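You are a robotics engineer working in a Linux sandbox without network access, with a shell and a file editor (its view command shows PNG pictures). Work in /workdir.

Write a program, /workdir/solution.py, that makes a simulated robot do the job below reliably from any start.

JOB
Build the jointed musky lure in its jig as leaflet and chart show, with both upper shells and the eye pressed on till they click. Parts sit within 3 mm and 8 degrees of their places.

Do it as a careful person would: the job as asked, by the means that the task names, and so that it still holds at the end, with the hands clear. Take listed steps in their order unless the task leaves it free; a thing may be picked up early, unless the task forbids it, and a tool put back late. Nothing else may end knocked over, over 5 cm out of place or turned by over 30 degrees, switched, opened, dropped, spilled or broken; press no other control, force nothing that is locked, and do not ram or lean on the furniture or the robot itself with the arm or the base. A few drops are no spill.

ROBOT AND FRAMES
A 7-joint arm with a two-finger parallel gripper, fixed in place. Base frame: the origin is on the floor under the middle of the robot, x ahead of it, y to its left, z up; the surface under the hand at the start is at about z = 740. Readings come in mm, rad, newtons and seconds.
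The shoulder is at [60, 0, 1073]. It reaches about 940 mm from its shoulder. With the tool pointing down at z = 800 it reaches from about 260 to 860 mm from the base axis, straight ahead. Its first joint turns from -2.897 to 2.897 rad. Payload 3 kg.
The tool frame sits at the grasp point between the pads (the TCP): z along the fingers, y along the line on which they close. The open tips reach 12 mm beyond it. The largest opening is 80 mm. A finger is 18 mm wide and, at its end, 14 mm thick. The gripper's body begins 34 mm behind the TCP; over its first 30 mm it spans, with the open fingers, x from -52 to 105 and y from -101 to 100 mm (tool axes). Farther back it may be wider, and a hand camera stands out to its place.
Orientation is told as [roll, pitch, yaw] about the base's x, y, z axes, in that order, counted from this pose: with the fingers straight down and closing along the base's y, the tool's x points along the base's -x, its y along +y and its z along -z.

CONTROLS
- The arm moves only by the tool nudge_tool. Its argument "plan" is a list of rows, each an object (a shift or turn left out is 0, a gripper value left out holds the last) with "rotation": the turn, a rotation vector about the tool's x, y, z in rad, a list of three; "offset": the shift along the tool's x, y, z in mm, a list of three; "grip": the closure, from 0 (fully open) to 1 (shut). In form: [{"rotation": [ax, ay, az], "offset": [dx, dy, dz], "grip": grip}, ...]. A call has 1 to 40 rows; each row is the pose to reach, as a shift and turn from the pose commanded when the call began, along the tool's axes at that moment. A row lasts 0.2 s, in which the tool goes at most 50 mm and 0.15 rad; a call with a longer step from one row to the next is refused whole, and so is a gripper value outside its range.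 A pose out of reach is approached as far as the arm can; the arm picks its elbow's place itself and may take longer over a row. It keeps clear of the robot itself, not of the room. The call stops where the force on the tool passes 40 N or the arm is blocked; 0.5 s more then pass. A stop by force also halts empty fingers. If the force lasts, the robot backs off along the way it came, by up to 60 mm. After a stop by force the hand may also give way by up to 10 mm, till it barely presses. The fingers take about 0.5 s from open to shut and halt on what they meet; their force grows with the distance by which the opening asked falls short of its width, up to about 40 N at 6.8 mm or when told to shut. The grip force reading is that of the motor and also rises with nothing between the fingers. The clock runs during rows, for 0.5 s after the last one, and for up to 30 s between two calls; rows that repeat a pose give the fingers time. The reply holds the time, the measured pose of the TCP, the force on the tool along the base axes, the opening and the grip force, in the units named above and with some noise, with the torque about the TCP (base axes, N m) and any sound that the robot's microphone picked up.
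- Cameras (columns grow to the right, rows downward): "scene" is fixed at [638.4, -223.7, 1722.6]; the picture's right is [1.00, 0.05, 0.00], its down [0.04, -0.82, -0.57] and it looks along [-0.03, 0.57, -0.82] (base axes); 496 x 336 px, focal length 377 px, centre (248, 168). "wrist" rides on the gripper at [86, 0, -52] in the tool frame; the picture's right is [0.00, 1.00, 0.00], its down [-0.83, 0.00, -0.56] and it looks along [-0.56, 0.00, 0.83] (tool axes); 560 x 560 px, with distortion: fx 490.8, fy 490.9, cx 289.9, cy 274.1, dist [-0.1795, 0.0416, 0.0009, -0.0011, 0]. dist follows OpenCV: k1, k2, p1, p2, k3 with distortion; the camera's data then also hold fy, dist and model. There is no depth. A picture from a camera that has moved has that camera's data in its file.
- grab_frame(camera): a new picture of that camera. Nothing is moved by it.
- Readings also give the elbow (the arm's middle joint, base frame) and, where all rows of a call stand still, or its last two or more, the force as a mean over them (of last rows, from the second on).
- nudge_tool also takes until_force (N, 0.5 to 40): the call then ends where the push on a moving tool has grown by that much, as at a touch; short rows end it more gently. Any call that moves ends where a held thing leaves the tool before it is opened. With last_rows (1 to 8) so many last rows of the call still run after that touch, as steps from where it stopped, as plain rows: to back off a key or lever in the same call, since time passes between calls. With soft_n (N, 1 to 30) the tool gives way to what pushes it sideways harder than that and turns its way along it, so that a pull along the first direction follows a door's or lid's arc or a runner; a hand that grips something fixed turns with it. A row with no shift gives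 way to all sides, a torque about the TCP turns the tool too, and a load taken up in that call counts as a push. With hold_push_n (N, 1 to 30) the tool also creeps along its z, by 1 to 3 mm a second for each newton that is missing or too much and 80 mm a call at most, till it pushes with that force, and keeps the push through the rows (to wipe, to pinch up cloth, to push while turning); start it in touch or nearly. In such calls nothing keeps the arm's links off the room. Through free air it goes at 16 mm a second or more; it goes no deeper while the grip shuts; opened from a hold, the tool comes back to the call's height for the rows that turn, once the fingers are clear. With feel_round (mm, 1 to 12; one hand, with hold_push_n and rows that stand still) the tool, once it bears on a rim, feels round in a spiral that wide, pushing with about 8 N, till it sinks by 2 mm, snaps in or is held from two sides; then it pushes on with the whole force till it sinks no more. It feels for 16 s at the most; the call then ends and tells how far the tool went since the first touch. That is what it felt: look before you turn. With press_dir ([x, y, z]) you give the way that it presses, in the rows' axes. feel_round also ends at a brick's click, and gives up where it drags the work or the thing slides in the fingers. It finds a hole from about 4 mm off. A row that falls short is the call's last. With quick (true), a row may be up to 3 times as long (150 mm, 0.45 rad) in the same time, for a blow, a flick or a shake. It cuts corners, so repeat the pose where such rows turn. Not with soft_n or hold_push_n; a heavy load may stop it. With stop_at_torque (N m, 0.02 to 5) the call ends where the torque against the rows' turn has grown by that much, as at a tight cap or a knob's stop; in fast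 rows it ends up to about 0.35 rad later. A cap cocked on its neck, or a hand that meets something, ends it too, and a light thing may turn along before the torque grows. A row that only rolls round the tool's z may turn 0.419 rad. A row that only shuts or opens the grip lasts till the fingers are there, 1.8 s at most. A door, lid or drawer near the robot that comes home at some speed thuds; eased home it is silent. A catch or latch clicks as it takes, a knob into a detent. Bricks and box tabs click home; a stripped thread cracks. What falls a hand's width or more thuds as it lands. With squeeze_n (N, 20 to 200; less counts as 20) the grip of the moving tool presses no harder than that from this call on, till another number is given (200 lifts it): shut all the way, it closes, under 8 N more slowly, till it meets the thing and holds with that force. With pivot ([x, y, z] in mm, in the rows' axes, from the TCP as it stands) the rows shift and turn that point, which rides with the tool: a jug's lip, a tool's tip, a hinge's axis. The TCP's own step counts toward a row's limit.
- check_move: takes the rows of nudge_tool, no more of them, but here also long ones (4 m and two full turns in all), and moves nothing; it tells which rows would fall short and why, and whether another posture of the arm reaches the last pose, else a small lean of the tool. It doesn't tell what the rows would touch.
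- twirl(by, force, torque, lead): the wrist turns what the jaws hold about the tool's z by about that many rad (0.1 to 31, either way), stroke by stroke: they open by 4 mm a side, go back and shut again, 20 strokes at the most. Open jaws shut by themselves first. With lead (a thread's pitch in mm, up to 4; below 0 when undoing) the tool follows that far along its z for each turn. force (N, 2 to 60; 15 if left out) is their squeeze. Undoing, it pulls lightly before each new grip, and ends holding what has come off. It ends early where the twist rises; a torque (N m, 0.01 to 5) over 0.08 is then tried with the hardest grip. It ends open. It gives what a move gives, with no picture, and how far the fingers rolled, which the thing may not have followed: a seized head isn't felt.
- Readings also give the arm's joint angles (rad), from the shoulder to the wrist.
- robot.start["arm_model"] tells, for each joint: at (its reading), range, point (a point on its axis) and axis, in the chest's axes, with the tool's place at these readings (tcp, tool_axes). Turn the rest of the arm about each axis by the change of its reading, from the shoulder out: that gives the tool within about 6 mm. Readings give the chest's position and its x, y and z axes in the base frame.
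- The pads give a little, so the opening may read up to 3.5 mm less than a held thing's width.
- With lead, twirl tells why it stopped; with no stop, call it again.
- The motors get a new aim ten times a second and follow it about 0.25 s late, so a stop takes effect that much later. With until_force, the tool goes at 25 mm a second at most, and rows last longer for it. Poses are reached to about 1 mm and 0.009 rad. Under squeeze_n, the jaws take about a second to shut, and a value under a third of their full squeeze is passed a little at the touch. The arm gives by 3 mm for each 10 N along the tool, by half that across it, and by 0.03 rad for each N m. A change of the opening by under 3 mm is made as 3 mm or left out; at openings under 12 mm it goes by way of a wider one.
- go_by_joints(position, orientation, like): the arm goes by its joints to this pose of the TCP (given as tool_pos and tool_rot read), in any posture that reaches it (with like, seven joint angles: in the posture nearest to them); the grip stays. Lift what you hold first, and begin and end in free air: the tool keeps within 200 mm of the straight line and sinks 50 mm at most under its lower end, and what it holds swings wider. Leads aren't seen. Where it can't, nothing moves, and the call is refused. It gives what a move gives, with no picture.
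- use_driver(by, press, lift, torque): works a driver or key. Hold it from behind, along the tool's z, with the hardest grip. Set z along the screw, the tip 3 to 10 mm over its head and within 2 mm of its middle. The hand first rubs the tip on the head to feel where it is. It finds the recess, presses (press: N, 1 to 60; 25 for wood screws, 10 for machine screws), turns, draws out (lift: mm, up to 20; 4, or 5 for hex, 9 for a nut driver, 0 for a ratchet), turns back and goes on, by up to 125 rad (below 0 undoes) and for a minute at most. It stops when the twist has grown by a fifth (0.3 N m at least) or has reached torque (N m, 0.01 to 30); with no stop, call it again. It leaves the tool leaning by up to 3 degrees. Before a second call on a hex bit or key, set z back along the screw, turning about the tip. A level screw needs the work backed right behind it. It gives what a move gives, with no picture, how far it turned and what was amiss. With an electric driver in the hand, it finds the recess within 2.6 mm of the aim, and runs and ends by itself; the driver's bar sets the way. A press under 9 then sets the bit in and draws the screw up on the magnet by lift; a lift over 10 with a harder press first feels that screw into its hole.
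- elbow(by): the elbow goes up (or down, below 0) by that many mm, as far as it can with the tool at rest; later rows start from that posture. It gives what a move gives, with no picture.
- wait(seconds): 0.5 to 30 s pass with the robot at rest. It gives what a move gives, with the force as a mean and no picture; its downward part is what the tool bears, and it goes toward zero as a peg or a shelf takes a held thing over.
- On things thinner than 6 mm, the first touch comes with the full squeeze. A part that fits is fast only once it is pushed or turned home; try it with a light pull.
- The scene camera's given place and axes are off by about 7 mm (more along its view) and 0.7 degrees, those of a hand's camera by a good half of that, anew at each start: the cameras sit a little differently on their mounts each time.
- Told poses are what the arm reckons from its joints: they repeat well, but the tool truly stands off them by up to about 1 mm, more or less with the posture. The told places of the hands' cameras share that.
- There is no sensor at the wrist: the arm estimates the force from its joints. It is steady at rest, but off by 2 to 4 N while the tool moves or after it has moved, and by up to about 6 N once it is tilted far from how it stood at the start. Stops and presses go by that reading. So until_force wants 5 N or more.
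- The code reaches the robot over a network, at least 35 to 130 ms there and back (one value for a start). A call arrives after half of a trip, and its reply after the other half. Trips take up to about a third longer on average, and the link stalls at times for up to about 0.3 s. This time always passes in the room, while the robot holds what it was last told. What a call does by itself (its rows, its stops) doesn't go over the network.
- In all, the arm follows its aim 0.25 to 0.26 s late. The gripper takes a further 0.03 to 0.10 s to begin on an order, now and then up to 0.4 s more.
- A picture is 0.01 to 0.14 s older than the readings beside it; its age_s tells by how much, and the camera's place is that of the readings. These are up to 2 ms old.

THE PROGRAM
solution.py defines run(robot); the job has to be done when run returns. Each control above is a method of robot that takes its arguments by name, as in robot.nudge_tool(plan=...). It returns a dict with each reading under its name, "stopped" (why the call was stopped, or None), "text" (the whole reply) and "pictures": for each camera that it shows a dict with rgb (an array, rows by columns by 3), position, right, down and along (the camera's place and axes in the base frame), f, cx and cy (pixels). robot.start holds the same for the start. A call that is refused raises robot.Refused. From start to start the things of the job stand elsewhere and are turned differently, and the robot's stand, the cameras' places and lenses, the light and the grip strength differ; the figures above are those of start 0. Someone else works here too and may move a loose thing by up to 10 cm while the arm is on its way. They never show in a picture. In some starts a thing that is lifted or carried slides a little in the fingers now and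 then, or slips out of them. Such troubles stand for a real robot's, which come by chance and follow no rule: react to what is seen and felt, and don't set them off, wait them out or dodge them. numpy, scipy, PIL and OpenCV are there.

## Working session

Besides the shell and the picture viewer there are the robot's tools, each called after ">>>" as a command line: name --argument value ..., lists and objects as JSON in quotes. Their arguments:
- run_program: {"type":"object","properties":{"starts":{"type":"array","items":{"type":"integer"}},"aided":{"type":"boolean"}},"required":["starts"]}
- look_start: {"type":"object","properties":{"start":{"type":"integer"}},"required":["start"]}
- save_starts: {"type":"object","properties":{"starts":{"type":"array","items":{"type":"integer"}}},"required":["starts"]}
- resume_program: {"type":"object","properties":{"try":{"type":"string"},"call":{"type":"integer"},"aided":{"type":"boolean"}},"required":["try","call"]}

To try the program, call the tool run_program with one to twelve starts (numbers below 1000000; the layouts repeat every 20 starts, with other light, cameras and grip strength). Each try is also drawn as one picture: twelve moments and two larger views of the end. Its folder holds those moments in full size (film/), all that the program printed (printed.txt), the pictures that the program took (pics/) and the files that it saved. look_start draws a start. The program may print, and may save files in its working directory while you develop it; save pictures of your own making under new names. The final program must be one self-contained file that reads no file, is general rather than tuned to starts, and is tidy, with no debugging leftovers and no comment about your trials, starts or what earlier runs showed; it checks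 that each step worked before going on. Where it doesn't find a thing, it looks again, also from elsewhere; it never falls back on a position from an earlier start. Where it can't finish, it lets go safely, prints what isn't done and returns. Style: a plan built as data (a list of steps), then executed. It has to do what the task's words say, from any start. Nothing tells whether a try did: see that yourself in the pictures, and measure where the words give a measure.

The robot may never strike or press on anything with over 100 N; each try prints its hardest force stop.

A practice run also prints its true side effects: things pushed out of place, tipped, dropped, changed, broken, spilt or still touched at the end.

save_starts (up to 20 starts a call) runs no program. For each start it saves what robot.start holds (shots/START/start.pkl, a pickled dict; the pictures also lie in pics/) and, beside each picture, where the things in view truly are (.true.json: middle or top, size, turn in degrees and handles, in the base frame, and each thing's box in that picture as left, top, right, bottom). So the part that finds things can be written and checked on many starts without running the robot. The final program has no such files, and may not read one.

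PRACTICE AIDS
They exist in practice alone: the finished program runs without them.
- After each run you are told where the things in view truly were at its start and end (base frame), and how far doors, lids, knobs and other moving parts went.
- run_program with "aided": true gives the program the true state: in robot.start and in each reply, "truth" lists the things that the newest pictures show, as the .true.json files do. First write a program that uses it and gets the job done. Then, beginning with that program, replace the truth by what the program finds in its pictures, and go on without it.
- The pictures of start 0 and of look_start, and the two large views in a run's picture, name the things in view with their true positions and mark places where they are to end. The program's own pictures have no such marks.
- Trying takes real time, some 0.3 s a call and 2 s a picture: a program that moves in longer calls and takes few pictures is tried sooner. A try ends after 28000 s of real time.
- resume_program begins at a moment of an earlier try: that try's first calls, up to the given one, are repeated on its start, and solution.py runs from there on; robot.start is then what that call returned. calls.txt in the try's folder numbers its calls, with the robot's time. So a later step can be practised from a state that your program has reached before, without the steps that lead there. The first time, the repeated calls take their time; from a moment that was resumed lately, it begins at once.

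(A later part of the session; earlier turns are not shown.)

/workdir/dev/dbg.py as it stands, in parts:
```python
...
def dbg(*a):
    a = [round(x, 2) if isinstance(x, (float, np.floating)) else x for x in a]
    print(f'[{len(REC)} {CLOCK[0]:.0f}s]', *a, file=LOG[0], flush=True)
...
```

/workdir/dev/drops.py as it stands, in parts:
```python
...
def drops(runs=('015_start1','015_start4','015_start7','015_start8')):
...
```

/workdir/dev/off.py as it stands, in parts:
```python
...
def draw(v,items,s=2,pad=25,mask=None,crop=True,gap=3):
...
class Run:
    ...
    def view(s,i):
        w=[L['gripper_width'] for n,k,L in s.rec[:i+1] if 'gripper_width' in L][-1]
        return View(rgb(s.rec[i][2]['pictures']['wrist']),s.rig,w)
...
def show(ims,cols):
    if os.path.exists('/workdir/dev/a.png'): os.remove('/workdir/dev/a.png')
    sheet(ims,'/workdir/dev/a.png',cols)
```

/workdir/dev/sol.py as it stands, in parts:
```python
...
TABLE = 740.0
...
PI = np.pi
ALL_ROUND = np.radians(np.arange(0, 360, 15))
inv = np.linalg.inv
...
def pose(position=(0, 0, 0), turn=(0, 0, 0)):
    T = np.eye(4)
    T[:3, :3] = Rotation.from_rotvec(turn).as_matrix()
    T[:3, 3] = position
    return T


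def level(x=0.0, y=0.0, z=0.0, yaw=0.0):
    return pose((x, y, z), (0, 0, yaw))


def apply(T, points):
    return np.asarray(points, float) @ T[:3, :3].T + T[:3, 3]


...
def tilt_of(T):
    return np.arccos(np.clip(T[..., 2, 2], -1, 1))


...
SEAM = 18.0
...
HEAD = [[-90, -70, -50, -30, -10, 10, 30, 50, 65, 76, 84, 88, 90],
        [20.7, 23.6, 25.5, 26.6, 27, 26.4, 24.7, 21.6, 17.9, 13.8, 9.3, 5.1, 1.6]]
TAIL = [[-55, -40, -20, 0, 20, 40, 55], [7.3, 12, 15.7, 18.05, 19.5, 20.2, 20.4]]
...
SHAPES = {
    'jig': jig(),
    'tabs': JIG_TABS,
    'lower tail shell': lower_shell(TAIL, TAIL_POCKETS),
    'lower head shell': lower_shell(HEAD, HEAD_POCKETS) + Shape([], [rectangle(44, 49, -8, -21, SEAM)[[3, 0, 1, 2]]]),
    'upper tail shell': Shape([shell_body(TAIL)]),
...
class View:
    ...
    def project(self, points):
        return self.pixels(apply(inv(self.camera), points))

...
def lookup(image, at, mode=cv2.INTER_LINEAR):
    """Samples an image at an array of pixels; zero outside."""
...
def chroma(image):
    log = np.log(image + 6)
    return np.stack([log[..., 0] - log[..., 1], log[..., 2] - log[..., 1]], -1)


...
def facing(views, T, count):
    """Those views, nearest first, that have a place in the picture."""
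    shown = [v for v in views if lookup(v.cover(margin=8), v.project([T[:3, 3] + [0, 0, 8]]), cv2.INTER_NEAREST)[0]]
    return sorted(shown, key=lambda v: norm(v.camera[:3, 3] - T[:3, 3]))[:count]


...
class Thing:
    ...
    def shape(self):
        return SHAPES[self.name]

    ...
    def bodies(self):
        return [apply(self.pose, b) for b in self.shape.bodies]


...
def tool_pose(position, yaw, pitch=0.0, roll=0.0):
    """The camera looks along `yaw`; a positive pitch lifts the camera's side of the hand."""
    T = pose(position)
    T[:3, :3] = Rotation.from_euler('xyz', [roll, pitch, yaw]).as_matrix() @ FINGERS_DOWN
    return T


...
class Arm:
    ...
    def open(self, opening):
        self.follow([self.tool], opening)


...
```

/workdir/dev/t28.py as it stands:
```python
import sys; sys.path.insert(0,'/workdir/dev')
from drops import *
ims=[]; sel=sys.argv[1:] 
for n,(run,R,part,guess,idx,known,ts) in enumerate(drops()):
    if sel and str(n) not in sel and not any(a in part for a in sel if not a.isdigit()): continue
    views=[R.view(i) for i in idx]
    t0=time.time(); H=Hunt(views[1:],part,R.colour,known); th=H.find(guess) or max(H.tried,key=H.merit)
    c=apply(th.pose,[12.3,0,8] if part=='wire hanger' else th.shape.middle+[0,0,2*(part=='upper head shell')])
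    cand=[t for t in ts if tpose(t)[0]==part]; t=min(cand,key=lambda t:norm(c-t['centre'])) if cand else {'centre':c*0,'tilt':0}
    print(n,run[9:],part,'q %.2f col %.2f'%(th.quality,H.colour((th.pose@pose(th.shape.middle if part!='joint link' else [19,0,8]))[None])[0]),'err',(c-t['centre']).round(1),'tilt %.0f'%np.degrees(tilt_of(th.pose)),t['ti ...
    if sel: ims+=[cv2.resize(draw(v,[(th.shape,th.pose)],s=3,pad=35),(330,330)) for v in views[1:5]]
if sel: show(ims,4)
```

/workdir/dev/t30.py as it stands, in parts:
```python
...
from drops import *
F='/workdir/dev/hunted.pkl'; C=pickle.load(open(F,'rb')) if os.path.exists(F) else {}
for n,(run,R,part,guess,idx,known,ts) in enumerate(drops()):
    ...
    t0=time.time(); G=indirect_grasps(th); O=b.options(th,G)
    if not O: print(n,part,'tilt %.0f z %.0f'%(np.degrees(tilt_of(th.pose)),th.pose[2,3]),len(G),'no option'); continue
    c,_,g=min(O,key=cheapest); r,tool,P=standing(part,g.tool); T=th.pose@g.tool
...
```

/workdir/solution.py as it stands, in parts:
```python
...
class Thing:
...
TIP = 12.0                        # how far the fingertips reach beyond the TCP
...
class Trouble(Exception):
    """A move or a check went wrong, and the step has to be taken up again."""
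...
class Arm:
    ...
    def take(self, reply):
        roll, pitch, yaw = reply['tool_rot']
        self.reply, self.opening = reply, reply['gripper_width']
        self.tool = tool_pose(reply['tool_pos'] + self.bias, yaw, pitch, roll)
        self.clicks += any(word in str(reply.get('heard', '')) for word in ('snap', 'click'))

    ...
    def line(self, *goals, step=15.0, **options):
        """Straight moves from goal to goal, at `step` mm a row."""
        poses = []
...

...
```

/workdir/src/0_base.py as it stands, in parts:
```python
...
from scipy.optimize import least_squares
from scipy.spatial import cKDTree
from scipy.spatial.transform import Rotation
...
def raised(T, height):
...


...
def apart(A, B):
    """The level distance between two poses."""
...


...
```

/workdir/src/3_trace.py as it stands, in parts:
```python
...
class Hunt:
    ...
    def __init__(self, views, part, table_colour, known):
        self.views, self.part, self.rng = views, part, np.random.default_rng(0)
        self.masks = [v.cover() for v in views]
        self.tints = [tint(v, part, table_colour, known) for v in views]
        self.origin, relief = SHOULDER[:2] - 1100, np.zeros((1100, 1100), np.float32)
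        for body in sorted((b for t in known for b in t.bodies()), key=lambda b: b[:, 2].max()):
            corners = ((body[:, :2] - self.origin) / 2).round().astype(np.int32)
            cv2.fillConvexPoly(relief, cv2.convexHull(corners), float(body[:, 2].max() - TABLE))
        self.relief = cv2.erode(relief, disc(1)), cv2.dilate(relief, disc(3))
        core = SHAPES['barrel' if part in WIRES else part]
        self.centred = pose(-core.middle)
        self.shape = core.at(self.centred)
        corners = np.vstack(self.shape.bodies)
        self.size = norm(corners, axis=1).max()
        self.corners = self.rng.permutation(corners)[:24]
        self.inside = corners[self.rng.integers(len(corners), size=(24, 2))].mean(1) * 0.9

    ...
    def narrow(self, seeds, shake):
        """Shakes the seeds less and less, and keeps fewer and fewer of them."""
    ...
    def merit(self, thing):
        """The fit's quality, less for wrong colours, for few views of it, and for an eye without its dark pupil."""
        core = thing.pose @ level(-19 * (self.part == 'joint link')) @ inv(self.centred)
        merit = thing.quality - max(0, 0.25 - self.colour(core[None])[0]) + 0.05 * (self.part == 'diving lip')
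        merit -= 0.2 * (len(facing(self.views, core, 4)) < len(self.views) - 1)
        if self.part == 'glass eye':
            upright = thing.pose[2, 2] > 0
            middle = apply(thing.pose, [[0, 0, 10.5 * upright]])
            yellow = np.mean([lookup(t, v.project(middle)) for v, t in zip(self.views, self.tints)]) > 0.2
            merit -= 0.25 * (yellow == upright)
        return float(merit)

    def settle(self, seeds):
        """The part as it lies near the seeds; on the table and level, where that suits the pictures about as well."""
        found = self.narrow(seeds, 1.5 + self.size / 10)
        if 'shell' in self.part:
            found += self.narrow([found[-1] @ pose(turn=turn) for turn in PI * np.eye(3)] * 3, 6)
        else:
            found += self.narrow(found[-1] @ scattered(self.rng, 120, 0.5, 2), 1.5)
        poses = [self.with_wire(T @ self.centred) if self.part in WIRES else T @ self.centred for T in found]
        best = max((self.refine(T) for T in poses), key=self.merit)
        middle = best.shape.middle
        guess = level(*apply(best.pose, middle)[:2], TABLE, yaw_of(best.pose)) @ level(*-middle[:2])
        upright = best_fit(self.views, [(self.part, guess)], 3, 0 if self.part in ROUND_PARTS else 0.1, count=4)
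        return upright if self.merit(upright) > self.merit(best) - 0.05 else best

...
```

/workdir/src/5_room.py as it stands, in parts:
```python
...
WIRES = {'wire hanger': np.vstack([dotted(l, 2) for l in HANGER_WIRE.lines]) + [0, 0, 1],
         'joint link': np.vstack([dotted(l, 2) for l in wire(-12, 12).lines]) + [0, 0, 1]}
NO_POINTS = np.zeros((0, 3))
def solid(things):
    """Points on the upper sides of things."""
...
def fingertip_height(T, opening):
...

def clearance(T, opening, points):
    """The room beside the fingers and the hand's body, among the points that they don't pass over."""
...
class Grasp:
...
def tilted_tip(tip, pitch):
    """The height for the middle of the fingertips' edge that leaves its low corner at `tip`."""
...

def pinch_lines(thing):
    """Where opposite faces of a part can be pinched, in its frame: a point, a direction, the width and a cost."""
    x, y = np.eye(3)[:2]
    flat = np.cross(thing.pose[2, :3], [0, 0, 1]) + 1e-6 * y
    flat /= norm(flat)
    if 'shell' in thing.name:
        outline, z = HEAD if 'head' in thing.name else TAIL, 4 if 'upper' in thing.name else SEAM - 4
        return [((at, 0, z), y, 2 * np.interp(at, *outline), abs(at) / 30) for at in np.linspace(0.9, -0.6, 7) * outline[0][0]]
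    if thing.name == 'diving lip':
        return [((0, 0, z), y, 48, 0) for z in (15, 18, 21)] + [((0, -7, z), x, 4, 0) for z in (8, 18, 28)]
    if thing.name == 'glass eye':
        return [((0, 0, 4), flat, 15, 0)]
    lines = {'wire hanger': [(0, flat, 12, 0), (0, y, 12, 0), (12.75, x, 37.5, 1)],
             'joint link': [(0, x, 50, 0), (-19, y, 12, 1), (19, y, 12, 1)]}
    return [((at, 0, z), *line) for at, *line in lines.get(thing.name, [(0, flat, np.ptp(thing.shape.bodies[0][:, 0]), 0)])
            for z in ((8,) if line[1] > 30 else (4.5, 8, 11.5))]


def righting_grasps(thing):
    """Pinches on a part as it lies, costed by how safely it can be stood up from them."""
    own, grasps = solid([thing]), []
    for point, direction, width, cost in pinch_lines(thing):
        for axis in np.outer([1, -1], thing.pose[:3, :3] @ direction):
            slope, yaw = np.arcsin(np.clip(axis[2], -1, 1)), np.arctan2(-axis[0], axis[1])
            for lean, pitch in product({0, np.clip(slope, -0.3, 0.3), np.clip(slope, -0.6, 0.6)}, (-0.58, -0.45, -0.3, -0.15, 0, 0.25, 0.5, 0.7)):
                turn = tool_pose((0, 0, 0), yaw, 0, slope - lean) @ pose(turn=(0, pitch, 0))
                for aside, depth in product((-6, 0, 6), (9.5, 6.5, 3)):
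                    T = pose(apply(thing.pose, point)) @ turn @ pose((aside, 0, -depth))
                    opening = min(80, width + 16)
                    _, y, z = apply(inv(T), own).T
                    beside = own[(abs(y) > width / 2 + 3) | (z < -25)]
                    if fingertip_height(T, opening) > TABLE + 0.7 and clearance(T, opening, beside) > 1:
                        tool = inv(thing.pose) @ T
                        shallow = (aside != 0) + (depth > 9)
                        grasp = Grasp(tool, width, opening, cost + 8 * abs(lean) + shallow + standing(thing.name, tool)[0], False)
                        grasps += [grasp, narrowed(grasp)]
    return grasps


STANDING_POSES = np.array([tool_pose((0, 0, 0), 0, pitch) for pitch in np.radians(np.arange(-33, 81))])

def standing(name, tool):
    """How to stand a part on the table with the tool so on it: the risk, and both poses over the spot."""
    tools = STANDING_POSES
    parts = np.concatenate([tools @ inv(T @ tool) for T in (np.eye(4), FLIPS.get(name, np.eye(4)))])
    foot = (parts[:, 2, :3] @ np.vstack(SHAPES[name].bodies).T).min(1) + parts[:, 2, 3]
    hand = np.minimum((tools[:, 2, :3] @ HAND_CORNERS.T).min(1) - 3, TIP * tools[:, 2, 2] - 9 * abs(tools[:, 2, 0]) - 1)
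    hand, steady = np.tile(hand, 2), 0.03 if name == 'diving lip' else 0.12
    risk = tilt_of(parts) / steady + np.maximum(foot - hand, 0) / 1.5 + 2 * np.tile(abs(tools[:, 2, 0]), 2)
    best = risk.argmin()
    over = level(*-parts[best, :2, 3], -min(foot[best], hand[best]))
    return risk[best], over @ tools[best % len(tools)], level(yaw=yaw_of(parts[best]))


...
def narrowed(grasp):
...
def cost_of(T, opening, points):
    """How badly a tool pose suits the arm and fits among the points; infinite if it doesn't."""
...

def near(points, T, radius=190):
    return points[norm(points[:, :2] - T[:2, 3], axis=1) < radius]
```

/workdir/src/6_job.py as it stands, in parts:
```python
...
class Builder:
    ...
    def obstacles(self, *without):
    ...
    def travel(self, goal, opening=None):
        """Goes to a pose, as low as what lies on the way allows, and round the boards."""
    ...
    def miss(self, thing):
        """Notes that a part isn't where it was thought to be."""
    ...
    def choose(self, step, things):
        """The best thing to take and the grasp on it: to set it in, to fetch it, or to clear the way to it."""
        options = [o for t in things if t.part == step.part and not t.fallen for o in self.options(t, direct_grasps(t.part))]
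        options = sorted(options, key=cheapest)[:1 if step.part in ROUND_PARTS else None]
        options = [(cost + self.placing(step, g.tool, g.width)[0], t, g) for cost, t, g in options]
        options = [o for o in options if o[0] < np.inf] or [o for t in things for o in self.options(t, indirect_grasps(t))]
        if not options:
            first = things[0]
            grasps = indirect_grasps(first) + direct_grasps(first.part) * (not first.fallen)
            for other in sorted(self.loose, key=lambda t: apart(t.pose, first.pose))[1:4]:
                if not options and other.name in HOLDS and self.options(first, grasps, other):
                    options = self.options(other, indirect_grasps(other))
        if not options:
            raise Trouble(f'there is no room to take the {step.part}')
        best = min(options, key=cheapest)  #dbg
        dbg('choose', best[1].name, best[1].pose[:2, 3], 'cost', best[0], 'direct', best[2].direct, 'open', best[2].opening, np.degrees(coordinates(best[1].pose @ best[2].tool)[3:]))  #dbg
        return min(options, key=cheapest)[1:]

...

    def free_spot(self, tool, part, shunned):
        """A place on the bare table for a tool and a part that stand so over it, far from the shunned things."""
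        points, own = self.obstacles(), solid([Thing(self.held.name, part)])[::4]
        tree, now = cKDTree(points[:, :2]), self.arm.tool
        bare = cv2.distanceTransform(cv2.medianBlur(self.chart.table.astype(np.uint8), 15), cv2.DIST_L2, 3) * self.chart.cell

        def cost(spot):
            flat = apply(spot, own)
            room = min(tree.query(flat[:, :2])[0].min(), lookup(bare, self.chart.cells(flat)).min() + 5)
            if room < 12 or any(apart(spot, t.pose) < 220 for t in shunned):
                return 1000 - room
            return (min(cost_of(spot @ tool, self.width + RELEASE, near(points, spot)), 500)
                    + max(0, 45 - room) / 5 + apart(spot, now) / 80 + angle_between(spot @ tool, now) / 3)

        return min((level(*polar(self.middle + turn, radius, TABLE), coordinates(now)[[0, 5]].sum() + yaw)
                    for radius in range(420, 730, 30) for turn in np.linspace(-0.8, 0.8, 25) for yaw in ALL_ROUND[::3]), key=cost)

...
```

```bash
cd /workdir && python3 - <<'E'
p='src/5_room.py'; s=open(p).read()
old=s[s.index("def pinch_lines("):s.index("STANDING_POSES = ")]
new='''def pinch_lines(thing):
    """Where opposite faces of a part can be pinched, in its frame: a point, a direction, the width and a cost."""
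    x, y, z = np.eye(3)
    if 'shell' in thing.name:
        outline, height = HEAD if 'head' in thing.name else TAIL, 4 if 'upper' in thing.name else SEAM - 4
        spots = np.linspace(0.9, -0.6, 7) * outline[0][0]
        return [((at, 0, height), y, 2 * np.interp(at, *outline), abs(at) / 40) for at in spots]
    if thing.name == 'diving lip':
        return ([((0, 0, h), y, 48, 0) for h in (15, 18, 21)] + [((0, -8, 18), z, 36, 0)]
                + [((0, at, h), x, 4, 0) for at, h in ((-7, 8), (-7, 28), (-15, 18), (15, 18))])
    if thing.name == 'joint link':
        return [((0, 0, 8), x, 50, 0)] + [((at, 0, 8), *line, 1) for at in (-19, 19) for line in ((y, 12), (z, 16))]
    width = np.ptp(thing.shape.bodies[0][:, 0])
    flat = np.arctan2(*thing.pose[2, 1::-1]) + PI / 2
    heights = (4,) if thing.name == 'glass eye' else (4.5, 8, 11.5)
    lines = [((0, 0, h), level(yaw=flat + turn)[:3, 0], width, 0) for turn in ALL_ROUND[:12:2] for h in heights]
    if thing.name != 'glass eye':
        lines.append(((0, 0, 8), z, 16, 0))
    return lines + [((12.75, 0, 8), x, 37.5, 1)] * (thing.name == 'wire hanger')


def righting_grasps(thing):
    """Pinches on a part as it lies, costed by how safely it can be stood up from them."""
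    own, grasps = solid([thing]), []
    for (point, direction, width, cost), side in product(pinch_lines(thing), (1, -1)):
        axis, opening = side * thing.pose[:3, :3] @ direction, min(80, width + 16)
        slope, yaw = np.arcsin(np.clip(axis[2], -1, 1)), np.arctan2(-axis[0], axis[1])
        rolls = {round(slope - np.clip(slope, -lean, lean), 2) for lean in (0, 0.3, 0.6)}
        for roll, pitch, aside, depth in product(rolls, (-0.58, -0.45, -0.3, -0.15, 0, 0.25, 0.5), (-6, 0, 6), (9.5, 6.5, 3)):
            T = tool_pose(apply(thing.pose, point), yaw, 0, roll) @ pose(turn=(0, pitch, 0)) @ pose((aside, 0, -depth))
            if abs(roll) > 0.6 or fingertip_height(T, opening) < TABLE + 0.7:
                continue
            _, y, z = apply(inv(T), own).T
            if clearance(T, opening, own[(abs(y) > width / 2 + 3) | (z < -25)]) > 1:
                tool = inv(thing.pose) @ T
                doubt = 8 * abs(slope - roll) + 0.7 * (aside != 0) + 0.7 * (depth > 9)
                grasp = Grasp(tool, width, opening, cost + doubt + standing(thing.name, tool)[0], direct=False)
                grasps += [grasp, narrowed(grasp)]
    return grasps


'''
s=s.replace(old,new)
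s=s.replace('''    hand, steady = np.tile(hand, 2), 0.03 if name == 'diving lip' else 0.12
    risk = tilt_of(parts) / steady + np.maximum(foot - hand, 0) / 1.5 + 2 * np.tile(abs(tools[:, 2, 0]), 2)
''','''    hand, tilt = np.tile(hand, 2), tilt_of(parts)
    topples = 1 - np.exp(-(tilt / (0.1 if name == 'diving lip' else 0.5)) ** 2)
    risk = 12 * topples + 5 * tilt + np.maximum(foot - hand, 0) / 1.5 + 2 * np.tile(abs(tools[:, 2, 0]), 2)
''')
open(p,'w').write(s)

p='src/3_trace.py'; s=open(p).read()
old=s[s.index("        if self.part == 'glass eye':\n            upright"):s.index("    def settle(")]
new='''        if self.part == 'glass eye' or 'shell' in self.part:
            upright = thing.pose[2, 2] > 0
            face = apply(core, self.inside if 'shell' in self.part else [[0, 0, 5.2 if upright else -5.2]])
            painted = np.mean([lookup(p, v.project(face)).mean() for v, p in zip(facing(self.views, core, 4), self.paints)])
            thing.painted = painted  #dbg
            merit -= 0.25 * ((painted > 0.42) != (upright == ('upper' in self.part)))
        return float(merit)

'''
new=new.replace("for v, p in zip(facing(self.views, core, 4), self.paints)])","for v, p in zip(self.views, self.paints)])")
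s=s.replace(old,new)
s=s.replace('''for few views of it, and for an eye without its dark pupil."""''','''for few views of it, and for the wrong face up."""''')
s=s.replace('''        self.origin, relief =''','''        self.paints = [((chroma(v.image) - table_colour)[..., 1] < -0.42).astype(np.float32) for v in views]
        self.origin, relief =''')
s=s.replace('''            found += self.narrow([found[-1] @ pose(turn=turn) for turn in PI * np.eye(3)] * 3, 6)
''','''            found += [self.narrow([found[-1] @ pose(turn=turn)] * 3, 7)[-1] for turn in PI * np.eye(3)]
''')
open(p,'w').write(s)
p='dev/t28.py'; s=open(p).read()
s=s.replace("for t in H.tried]","for t in H.tried],getattr(th,'painted','')"); open(p,'w').write(s)
import os; os.remove('dev/hunted.pkl')
E
python3 dev/t28.py shell eye | cut -c1-170 > /tmp/a.txt & sleep 3; python3 dev/t30.py; wait; cat /tmp/a.txt
```

```text
0 upper tail shell q 0.83 tilt 22 z 748 True 2162 2 cost 13.1 risk 1.1 w 70 pick [13. 16.] tip 0.8 place 35 z 17 left 0 0.5s
1 large slug q 0.76 tilt 0 z 770 True 5496 1544 cost 0.6 risk 0.3 w 20 pick [ 0. -9.] tip 34.8 place -8 z 18 left 1 1.3s
2 upper head shell q 0.63 tilt 14 z 749 True 2210 329 cost 3.0 risk 0.0 w 53 pick [-13.   4.] tip 2.1 place 0 z 14 left 0 0.5s
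3 wire hanger q 0.63 tilt 16 z 742 True 2444 726 cost 0.3 risk 0.2 w 12 pick [ 0. -9.] tip 2.4 place 7 z 14 left 0 0.7s
4 glass eye q 0.87 tilt 1 z 770 True 3252 58 cost 2.8 risk 0.8 w 15 pick [-1. 25.] tip 31.3 place 25 z 17 left 0 0.8s
5 diving lip tilt 69 z 745 980 no option
6 wire hanger none
7 large slug q 0.75 tilt 0 z 740 False 960 504 cost 0.0 risk 0.0 w 20 pick [0. 0.] tip 2.0 place 0 z 14 left 0 0.1s
8 upper tail shell q 0.84 tilt 15 z 754 True 3884 2023 cost 0.5 risk 0.0 w 36 pick [ 11. -10.] tip 6.9 place 0 z 14 left 0 0.8s
9 rattle chamber q 0.79 tilt 0 z 752 True 5496 1961 cost 0.0 risk 0.0 w 17 pick [-0.  0.] tip 14.2 place 0 z 14 left 0 1.2s
10 joint link q 0.72 tilt 0 z 740 False 1192 140 cost 0.8 risk 0.0 w 12 pick [0. 0.] tip 2.0 place 0 z 14 left 0 0.2s
11 large slug q 0.84 tilt 0 z 752 True 7752 3003 cost 0.0 risk 0.0 w 20 pick [-0. -0.] tip 13.8 place 0 z 14 left 0 1.5s
12 wire hanger q 0.65 tilt 88 z 758 True 2488 209 cost 13.9 risk 10.1 w 12 pick [ 0. 29.] tip 14.4 place -33 z 17 left 26 0.7s
13 wire hanger q 0.63 tilt 90 z 758 True 2210 201 cost 13.9 risk 10.0 w 12 pick [  0. -17.] tip 14.8 place 51 z 16 left 22 0.6s
14 wire hanger q 0.72 tilt 0 z 740 False 376 88 cost 1.0 risk 0.0 w 12 pick [0. 0.] tip 11.2 place 0 z 23 left 0 0.0s
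15 rattle chamber q 0.75 tilt 89 z 748 True 1260 560 cost 11.1 risk 9.4 w 17 pick [-0. -9.] tip 0.7 place 57 z 22 left 23 0.4s
16 small slug none
17 wire hanger q 0.61 tilt 89 z 758 True 1234 20 cost 22.9 risk 19.8 w 16 pick [ 1. -9.] tip 14.2 place 0 z 15 left 90 0.5s
18 upper head shell q 0.73 tilt 19 z 763 True 2678 1293 cost 0.2 risk 0.0 w 54 pick [-18.   5.] tip 7.9 place 0 z 14 left 0 0.6s
19 lower head shell q 0.77 tilt 159 z 779 True 3238 339 cost 24.1 risk 22.3 w 53 pick [20. -8.] tip 5.3 place 80 z 101 left 95 0.8s
20 glass eye q 0.49 tilt 90 z 760 True 1564 78 cost 10.6 risk 8.5 w 15 pick [  0. -17.] tip 13.1 place 53 z 17 left 20 0.4s
21 upper tail shell tilt 39 z 768 0 no option
22 diving lip q 0.71 tilt 19 z 767 True 3916 2588 cost 0.3 risk 0.2 w 48 pick [19.  0.] tip 17.7 place -3 z 18 left 0 0.9s
23 wire hanger q 0.66 tilt 0 z 770 True 2878 599 cost 0.8 risk 0.0 w 12 pick [0. 0.] tip 39.1 place 0 z 21 left 0 0.7s
24 diving lip tilt 88 z 753 1832 no option
25 upper head shell q 0.80 tilt 17 z 748 True 1560 27 cost 8.2 risk 0.3 w 52 pick [-15.   1.] tip 1.2 place 10 z 15 left 0 0.2s
26 glass eye tilt 174 z 751 768 no option
27 large slug q 0.63 tilt 90 z 750 True 1320 33 cost 9.9 risk 3.0 w 20 pick [  0. -26.] tip 0.8 place 57 z 23 left 7 0.5s
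28 upper tail shell q 0.82 tilt 179 z 758 True 2944 1458 cost 21.7 risk 21.2 w 34 pick [  1. -17.] tip 2.6 place 80 z 47 left 83 0.6s
29 wire hanger q 0.58 tilt 89 z 745 True 166 46 cost 11.9 risk 10.2 w 12 pick [ 0. -9.] tip 0.8 place 58 z 23 left 24 0.2s
0 1 upper tail shell q 0.83 col 0.70 err [ 0.5 -0.4 -0.1] tilt 22 22 off guess 24 6s [0.83] 0.8214315
2 1 upper head shell q 0.63 col 0.85 err [0.8 0.4 0.2] tilt 14 13 off guess 51 8s [0.63] 0.8167216
4 1 glass eye q 0.87 col 0.59 err [0.4 0.7 0.1] tilt 1 0 off guess 41 6s [0.36, 0.87] 0.0
8 4 upper tail shell q 0.84 col 0.90 err [-0.2  1.   0.4] tilt 15 15 off guess 45 5s [0.84] 0.8734436
18 7 upper head shell q 0.73 col 0.81 err [-0.8 -0.4  0.2] tilt 19 18 off guess 59 7s [0.73] 0.8032633
19 7 lower head shell q 0.77 col 0.84 err [-55.1 -92.4   7.7] tilt 159 5 off guess 52 12s [0.77] 0.8737997
20 7 glass eye q 0.49 col 0.96 err [-207.3  -43.5   14.9] tilt 90 0 off guess 105 16s [0.4, 0.49, 0.43, 0.42, 0.09] 0.75
21 7 upper tail shell q 0.86 col 0.79 err [-0.3 -0.3  0.2] tilt 39 39 off guess 52 10s [0.44, 0.86] 0.82545984
25 8 upper head shell q 0.80 col 0.83 err [0.6 1.7 0.1] tilt 17 17 off guess 58 8s [0.8] 0.82091266
26 8 glass eye q 0.70 col 0.99 err [0.7 0.8 0.9] tilt 174 180 off guess 19 4s [0.7] 1.0
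28 8 upper tail shell q 0.82 col 1.00 err [1.3 1.5 0.3] tilt 179 180 off guess 38 5s [0.82] 0.07763672
```

```bash
cd /workdir && python3 - <<'E'
p='src/5_room.py'; s=open(p).read()
s=s.replace("    own, grasps = solid([thing]), []\n","    own, grasps = apply(thing.pose, np.vstack(thing.shape.bodies + [WIRES.get(thing.name, NO_POINTS)])), []\n")
open(p,'w').write(s)
E
python3 dev/t30.py 0 21 25 28 29 12 15; cat > dev/t31.py <<'E'
import sys; sys.path.insert(0,'/workdir/dev')
from drops import *
C=pickle.load(open('/workdir/dev/hunted.pkl','rb')); ims=[]
for n,(run,R,part,guess,idx,known,ts) in enumerate(drops()):
    if str(n) in sys.argv[1:]:
        for i in idx[1:3]: ims.append(cv2.resize(draw(R.view(i),[(SHAPES[part],C[n][0])],s=2,pad=90),(330,330)))
show(ims,4)
E
python3 dev/t31.py 5 24 26 17
```

```text
0 upper tail shell q 0.83 tilt 22 z 748 True 3658 2 cost 13.1 risk 1.1 w 70 pick [13. 16.] tip 0.8 place 35 z 17 left 0 0.6s
12 wire hanger q 0.65 tilt 88 z 758 True 2488 209 cost 13.9 risk 10.1 w 12 pick [ 0. 29.] tip 14.4 place -33 z 17 left 26 0.7s
15 rattle chamber q 0.75 tilt 89 z 748 True 1260 560 cost 11.1 risk 9.4 w 17 pick [-0. -9.] tip 0.7 place 57 z 22 left 23 0.4s
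21 upper tail shell q 0.86 tilt 39 z 768 True 1924 791 cost 9.3 risk 5.6 w 34 pick [-20.  -8.] tip 12.9 place -24 z 19 left 16 0.5s
25 upper head shell q 0.80 tilt 17 z 748 True 2498 414 cost 8.2 risk 0.3 w 52 pick [-15.   1.] tip 1.2 place 10 z 15 left 0 0.5s
28 upper tail shell q 0.82 tilt 179 z 758 True 2944 1458 cost 21.7 risk 21.2 w 34 pick [  1. -17.] tip 2.6 place 80 z 47 left 83 0.6s
29 wire hanger q 0.58 tilt 89 z 745 True 166 46 cost 11.9 risk 10.2 w 12 pick [ 0. -9.] tip 0.8 place 58 z 23 left 24 0.2s
```

View /workdir/dev/a.png

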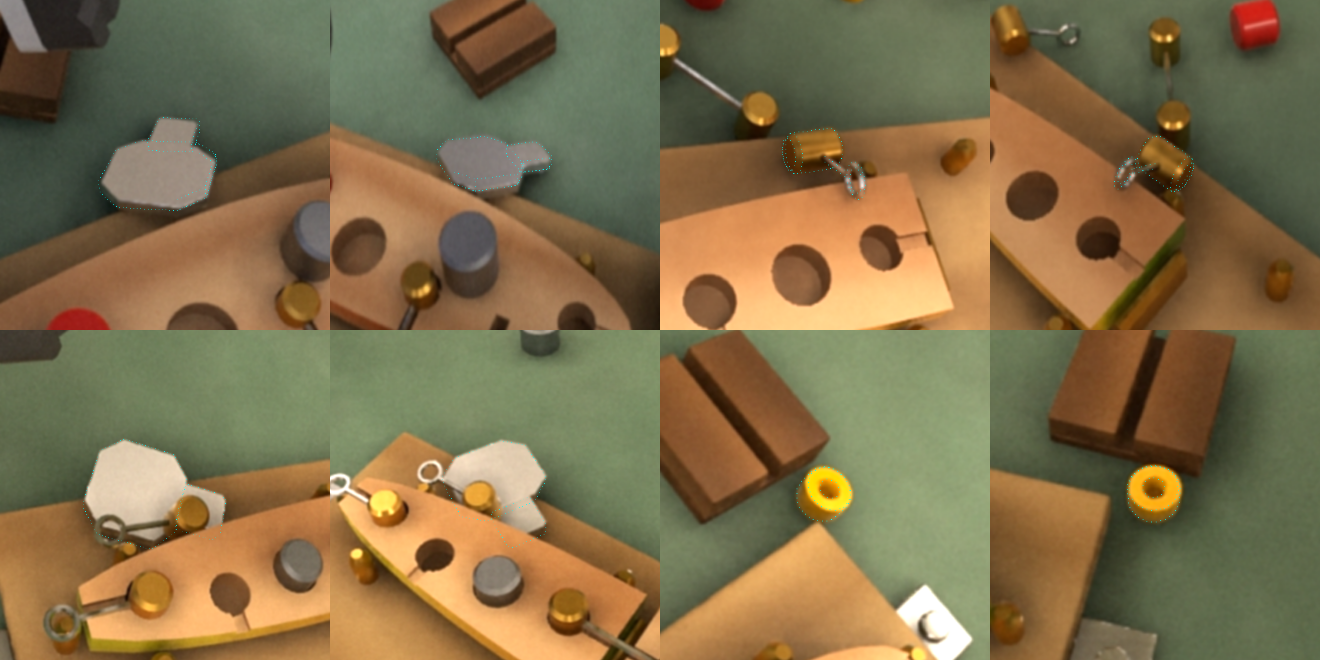

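```bash
cd /workdir && python3 - <<'E'
p='src/0_base.py'; s=open(p).read()
s=s.replace("from scipy.spatial import cKDTree","from scipy.spatial import ConvexHull, cKDTree"); open(p,'w').write(s)
p='src/5_room.py'; s=open(p).read()
s=s.replace('''def near(points, T, radius=190):''','''def best_drag(thing, points):
    """The pose of shut fingers on top of a part, and the move that draws it into the open; None if there is none."""
    body = thing.bodies()[0]
    middle, faces = body.mean(0), ConvexHull(body).equations
    faces = faces[faces[:, 2] > 0.01]
    top = np.r_[middle[:2], np.min(-(faces[:, :2] @ middle[:2] + faces[:, 3]) / faces[:, 2])]
    in_the_way = cKDTree(points[points[:, 2] > body[:, 2].min() + 1.5, :2])
    own = solid([thing])[:, :2]
    moves = sorted((50 * level(yaw=yaw)[:3, 0] for yaw in ALL_ROUND),
                   key=lambda move: -sum(min(in_the_way.query(own + share * move[:2])[0].min(), 25) for share in (0.15, 0.4, 0.7, 1)))
    for move in moves[:8]:
        poses = [tool_pose(top + [0, 0, tilted_tip(0, pitch) * (x == 0)], yaw, pitch) @ pose((x, y, -TIP))
                 for yaw in ALL_ROUND[::2] for pitch, x in ((0, 0), (0, 7), (0, -7), (0.35, 0), (0.6, 0)) for y in (0, 11, -11)]
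        costs = [max(cost_of(pose(share * move) @ raised(T, -1), 0, points) for share in (0, 0.5, 1))
                 + apart(T, pose(top)) / 5 for T in poses]
        if min(costs) < np.inf:
            return poses[np.argmin(costs)], move
    return None


def near(points, T, radius=190):''')
s=s.replace("tilted_tip(0, pitch) * (x == 0)","tilted_tip(0, pitch) / 2")
open(p,'w').write(s)

p='src/6_job.py'; s=open(p).read()
s=s.replace('''        if not options:
            raise Trouble(f'there is no room to take the {step.part}')
''','''        if not options:
            self.drag(things[0])
            raise Trouble(f'there was no room to take the {things[0].part}')
''')
s=s.replace('''    def free_spot(''','''    def drag(self, thing):
        """Draws a part out into the open, with the shut fingertips on top of it."""
        self.miss(thing)
        plan = best_drag(thing, near(self.obstacles(), thing.pose, 300))
        dbg('drag', thing.name, plan and (plan[0][:3, 3], plan[1]))  #dbg
        if plan:
            start, move = plan
            self.travel(raised(start, 30), 0)
            self.arm.line(raised(start, -3), step=3, until_force=5)
            self.arm.line(pose(move) @ raised(self.arm.tool, -1.5), step=4, until_force=15)
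            self.lost = Thing(thing.name, pose(0.8 * move) @ thing.pose)

    def free_spot(''')
open(p,'w').write(s)
p='dev/t30.py'; s=open(p).read()
s=s.replace("'no option'); continue","'no option',best_drag(th,near(b.obstacles(th),th.pose,300)) and [x[:3,3]-th.pose[:3,3] if x.ndim>1 else x for x in best_drag(th,near(b.obstacles(th),th.pose,300))],time.time()-t0); continue"); open(p,'w').write(s)
E
python3 dev/t30.py 5 24 26
cat > dev/exp4.py <<'E'


# ---- development only: lets go of the part in mid-carry now and then
SLIP = 0.3
_travel = Builder.travel
_rng = [None]
def _slipping_travel(b, goal, opening=None):
    if _rng[0] is None and b.built: _rng[0] = np.random.default_rng(int(abs(b.built[0].pose[0, 3]) * 1000))
    arm = b.arm
    if not b.held or _rng[0].random() > SLIP * (2 if b.held.name == 'diving lip' else 1) or not getattr(b, 'setting', False):
        return _travel(b, goal, opening)
    def follow(poses, opening=None, **options):
        k = int(_rng[0].integers(1, max(2, len(poses) - 4)))
        plan = [{'offset': T[:3, 3].tolist(), 'rotation': Rotation.from_matrix(T[:3, :3]).as_rotvec().tolist()} for T in inv(arm.tool) @ np.array(poses[:k + 3][:40])]
        plan[min(k, len(plan) - 1)]['grip'] = float(np.clip(1 - (b.width + 10) / 80, 0, 1))
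        arm.take(arm.robot.nudge_tool(plan=plan)); del arm.follow
        dbg('INJECTED slip', b.held.name, arm.tool[:3, 3])
        arm.line(raised(arm.tool, 30)); arm.open(0)
        raise Trouble('the part has slipped from the fingers')
    arm.follow = follow
    _travel(b, goal, opening)
Builder.travel = _slipping_travel
_set_in = Builder.set_in
def _flag_set_in(b, step):
    b.setting = True
    try: _set_in(b, step)
    finally: b.setting = False
Builder.set_in = _flag_set_in
E
./build.sh dev/dbg.py dev/exp4.py; python3 -m pyflakes solution.py 2>&1 | head; python3 -c "import ast,sys; ast.parse(open('solution.py').read())"
```

```text
5 diving lip tilt 69 z 745 980 no option [array([ -5.62, -16.63,  22.97]), array([48.3 , 12.94,  0.  ])] 0.4963057041168213
24 diving lip tilt 88 z 753 1832 no option [array([15.23, 12.32, 14.6 ]), array([35.36, 35.36,  0.  ])] 0.6753339767456055
26 glass eye tilt 174 z 751 768 no option [array([  6.65, -11.08,  12.08]), array([ 12.94, -48.3 ,   0.  ])] 0.39408421516418457
python3.13: No module named pyflakes
```

>>> run_program --starts '[0,1,2,5]' --aided true

```text
start 0: the program ran to its end; ended at 1495 s after 753 calls; force stops 0; side effects: none; picture: runs/016_start0/film.png
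truly, at the start (base frame, mm): lower head shell middle [226.0, 548.0, 749.0], turned 112.0 degrees; lower tail shell middle [282.0, 738.0, 749.0], turned -143.0 degrees; wire hanger middle [426.0, 308.0, 748.0], turned -179.0 degrees; joint link middle [399.0, 369.0, 748.0], turned 31.0 degrees; large ballast slug middle [804.0, 342.0, 748.0], turned -142.0 degrees; small ballast slug middle [565.0, 251.0, 748.0], turned 121.0 degrees; rattle chamber middle [571.0, 518.0, 748.0], turned -151.0 degrees; diving lip middle [731.0, 365.0, 763.0], turned -62.0 degrees; upper head shell middle [897.0, 124.0, 751.0], turned -146.0 degrees; upper tail shell middle [744.0, 210.0, 749.0], turned 29.0 degrees; glass eye middle [693.0, 294.0, 745.0], turned 48.0 degrees
truly, at the end (base frame, mm): lower head shell middle [567.0, 387.0, 761.0], turned -45.0 degrees; lower tail shell middle [460.0, 494.0, 761.0], turned -45.0 degrees; wire hanger middle [426.0, 308.0, 748.0], turned -179.0 degrees; wire hanger middle [321.0, 469.0, 748.0], turned -102.0 degrees; joint link middle [501.0, 453.0, 769.0], turned -45.0 degrees; large ballast slug middle [804.0, 342.0, 748.0], turned -142.0 degrees; small ballast slug middle [297.0, 345.0, 748.0], turned -159.0 degrees; rattle chamber middle [539.0, 423.0, 769.0], turned -127.0 degrees; diving lip middle [731.0, 365.0, 763.0], turned -62.0 degrees; upper head shell middle [897.0, 124.0, 751.0], turned -146.0 degrees; upper tail shell middle [744.0, 210.0, 749.0], turned 29.0 degrees; glass eye middle [693.0, 294.0, 745.0], turned 48.0 degrees; slotted block middle [727.0, 363.0, 747.0], turned -62.0 degrees
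Trying again: the part has slipped from the fingers.
Trying again: the part has slipped from the fingers.
Trying again: the part has slipped from the fingers.
Trying again: the part has slipped from the fingers.
Trying again: the part has slipped from the fingers.
Trying again: the part has slipped from the fingers.
Trying again: the part has slipped from the fingers.
Trying again: the part has slipped from the fingers.
Stopped: the small slug could not be set in. Not done: small slug, large slug, wire hanger, wire hanger, wire hanger, wire hanger, diving lip, upper tail shell, upper head shell, glass eye.

start 1: the program ran to its end; ended at 1489 s after 780 calls; force stops 0; side effects: none; picture: runs/016_start1/film.png
truly, at the start (base frame, mm): lower head shell middle [229.0, 395.0, 749.0], turned 66.0 degrees; lower tail shell middle [374.0, 712.0, 749.0], turned 136.0 degrees; wire hanger middle [297.0, 603.0, 748.0], turned -66.0 degrees; wire hanger middle [121.0, 716.0, 748.0], turned -102.0 degrees; joint link middle [549.0, 608.0, 748.0], turned -39.0 degrees; large ballast slug middle [666.0, 227.0, 748.0], turned 22.0 degrees; small ballast slug middle [729.0, 295.0, 748.0], turned 23.0 degrees; rattle chamber middle [392.0, 384.0, 748.0], turned 5.0 degrees; upper head shell middle [407.0, 205.0, 751.0], turned 157.0 degrees; upper tail shell middle [797.0, 336.0, 749.0], turned 101.0 degrees; glass eye middle [576.0, 242.0, 745.0], turned -61.0 degrees; slotted block middle [606.0, 525.0, 747.0], turned -77.0 degrees
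truly, at the end (base frame, mm): lower head shell middle [533.0, 422.0, 761.0], turned -45.0 degrees; lower tail shell middle [426.0, 530.0, 761.0], turned -45.0 degrees; wire hanger middle [406.0, 526.0, 769.0], turned -135.0 degrees; wire hanger middle [591.0, 365.0, 769.0], turned -46.0 degrees; wire hanger middle [527.0, 395.0, 769.0], turned -137.0 degrees; joint link middle [467.0, 488.0, 769.0], turned -46.0 degrees; diving lip middle [537.0, 362.0, 770.0], turned -47.0 degrees; upper head shell middle [533.0, 422.0, 781.0], turned -44.0 degrees; upper tail shell middle [426.0, 530.0, 779.0], turned -45.0 degrees; glass eye middle [464.0, 281.0, 746.0], turned -1.0 degrees; slotted block middle [606.0, 525.0, 747.0], turned -77.0 degrees
Trying again: the lower head shell is not where it was.
Trying again: the part has slipped from the fingers.
Trying again: the part has slipped from the fingers.
Trying again: the part has slipped from the fingers.
Trying again: the part has slipped from the fingers.
Trying again: the part has slipped from the fingers.
Trying again: the part has slipped from the fingers.
Trying again: the glass eye is not where it was.
Trying again: the glass eye is not where it was.
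Trying again: the glass eye is not where it was.
Trying again: the glass eye is not where it was.
Trying again: the glass eye is not where it was.
Stopped: the glass eye could not be set in. Not done: glass eye.

start 2: the program ran to its end; ended at 1310 s after 682 calls; force stops 1, the hardest at 40 N; side effects: none; picture: runs/016_start2/film.png
truly, at the start (base frame, mm): lower head shell middle [218.0, 577.0, 749.0], turned 30.0 degrees; lower tail shell middle [364.0, 820.0, 749.0], turned 119.0 degrees; wire hanger middle [441.0, 395.0, 748.0], turned 9.0 degrees; wire hanger middle [314.0, 394.0, 748.0], turned -173.0 degrees; wire hanger middle [221.0, 692.0, 748.0], turned -108.0 degrees; wire hanger middle [402.0, 734.0, 748.0], turned 71.0 degrees; joint link middle [733.0, 451.0, 748.0], turned -30.0 degrees; large ballast slug middle [640.0, 272.0, 748.0], turned 42.0 degrees; small ballast slug middle [469.0, 326.0, 748.0], turned 15.0 degrees; rattle chamber middle [615.0, 530.0, 748.0], turned -50.0 degrees; diving lip middle [691.0, 512.0, 763.0], turned -61.0 degrees; upper head shell middle [727.0, 195.0, 751.0], turned -124.0 degrees; upper tail shell middle [518.0, 236.0, 749.0], turned 68.0 degrees; glass eye middle [737.0, 88.0, 745.0], turned 68.0 degrees
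truly, at the end (base frame, mm): lower head shell middle [532.0, 423.0, 761.0], turned -45.0 degrees; lower tail shell middle [425.0, 530.0, 761.0], turned -45.0 degrees; wire hanger middle [591.0, 364.0, 769.0], turned -45.0 degrees; wire hanger middle [406.0, 525.0, 769.0], turned -135.0 degrees; wire hanger middle [391.0, 563.0, 769.0], turned 136.0 degrees; wire hanger middle [527.0, 395.0, 769.0], turned -135.0 degrees; joint link middle [467.0, 490.0, 769.0], turned 135.0 degrees; large ballast slug middle [517.0, 428.0, 769.0], turned 76.0 degrees; small ballast slug middle [434.0, 518.0, 769.0], turned 61.0 degrees; rattle chamber middle [504.0, 459.0, 769.0], turned -35.0 degrees; diving lip middle [687.0, 354.0, 758.0], turned -10.0 degrees; upper head shell middle [562.0, 93.0, 751.0], turned -124.0 degrees; upper tail shell middle [417.0, 272.0, 749.0], turned 116.0 degrees; glass eye middle [657.0, 70.0, 745.0], turned 68.0 degrees; slotted block middle [686.0, 510.0, 747.0], turned -61.0 degrees
Trying again: the part has slipped from the fingers.
Trying again: the lower head shell has slid in the fingers.
Trying again: the part has slipped from the fingers.
Trying again: the lower head shell is not where it was.
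Trying again: the part has slipped from the fingers.
Trying again: the part has slipped from the fingers.
Trying again: the part has slipped from the fingers.
Trying again: the wire hanger is not in the fingers.
Trying again: the wire hanger is not in the fingers.
Trying again: the part has slipped from the fingers.
Stopped: the diving lip could not be set in. Not done: diving lip, upper tail shell, upper head shell, glass eye.

start 5: the program ran to its end; ended at 1361 s after 589 calls; force stops 1, the hardest at 40 N; side effects: none; picture: runs/016_start5/film.png
truly, at the start (base frame, mm): lower head shell middle [313.0, 383.0, 749.0], turned -105.0 degrees; lower tail shell middle [237.0, 660.0, 749.0], turned -69.0 degrees; joint link middle [156.0, 554.0, 748.0], turned -70.0 degrees; large ballast slug middle [518.0, 159.0, 748.0], turned -105.0 degrees; small ballast slug middle [478.0, 264.0, 748.0], turned -132.0 degrees; rattle chamber middle [456.0, 356.0, 748.0], turned -133.0 degrees; diving lip middle [624.0, 468.0, 763.0], turned -43.0 degrees; upper head shell middle [836.0, 272.0, 751.0], turned -31.0 degrees; upper tail shell middle [507.0, 602.0, 749.0], turned 111.0 degrees; glass eye middle [586.0, 565.0, 745.0], turned -131.0 degrees
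truly, at the end (base frame, mm): lower head shell middle [498.0, 458.0, 761.0], turned -45.0 degrees; lower tail shell middle [390.0, 565.0, 761.0], turned -45.0 degrees; wire hanger middle [493.0, 429.0, 769.0], turned -133.0 degrees; wire hanger middle [370.0, 561.0, 769.0], turned -135.0 degrees; wire hanger middle [556.0, 400.0, 769.0], turned -44.0 degrees; joint link middle [432.0, 525.0, 769.0], turned 135.0 degrees; large ballast slug middle [484.0, 463.0, 769.0], turned -74.0 degrees; small ballast slug middle [398.0, 554.0, 769.0], turned 73.0 degrees; rattle chamber middle [470.0, 493.0, 769.0], turned -103.0 degrees; diving lip middle [435.0, 251.0, 742.0], turned -130.0 degrees; upper head shell middle [836.0, 272.0, 751.0], turned -31.0 degrees; upper tail shell middle [507.0, 602.0, 749.0], turned 111.0 degrees; glass eye middle [586.0, 565.0, 745.0], turned -131.0 degrees; slotted block middle [622.0, 464.0, 747.0], turned -43.0 degrees
Trying again: the part has slipped from the fingers.
Trying again: the part has slipped from the fingers.
Trying again: the part has slipped from the fingers.
Trying again: the part has slipped from the fingers.
Trying again: the wire hanger is not where it was.
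Trying again: the part has slipped from the fingers.
Trying again: there was no room to take the diving lip.
Trying again: there was no room to take the diving lip.
Trying again: there was no room to take the diving lip.
Trying again: there was no room to take the diving lip.
Trying again: there was no room to take the diving lip.
Trying again: there was no room to take the diving lip.
Trying again: there was no room to take the diving lip.
Trying again: the part has slipped from the fingers.
Trying again: the diving lip is not where it was.
Trying again: the diving lip is not where it was.
Trying again: the diving lip is not where it was.
Stopped: the diving lip could not be set in. Not done: diving lip, upper tail shell, upper head shell, glass eye.
```

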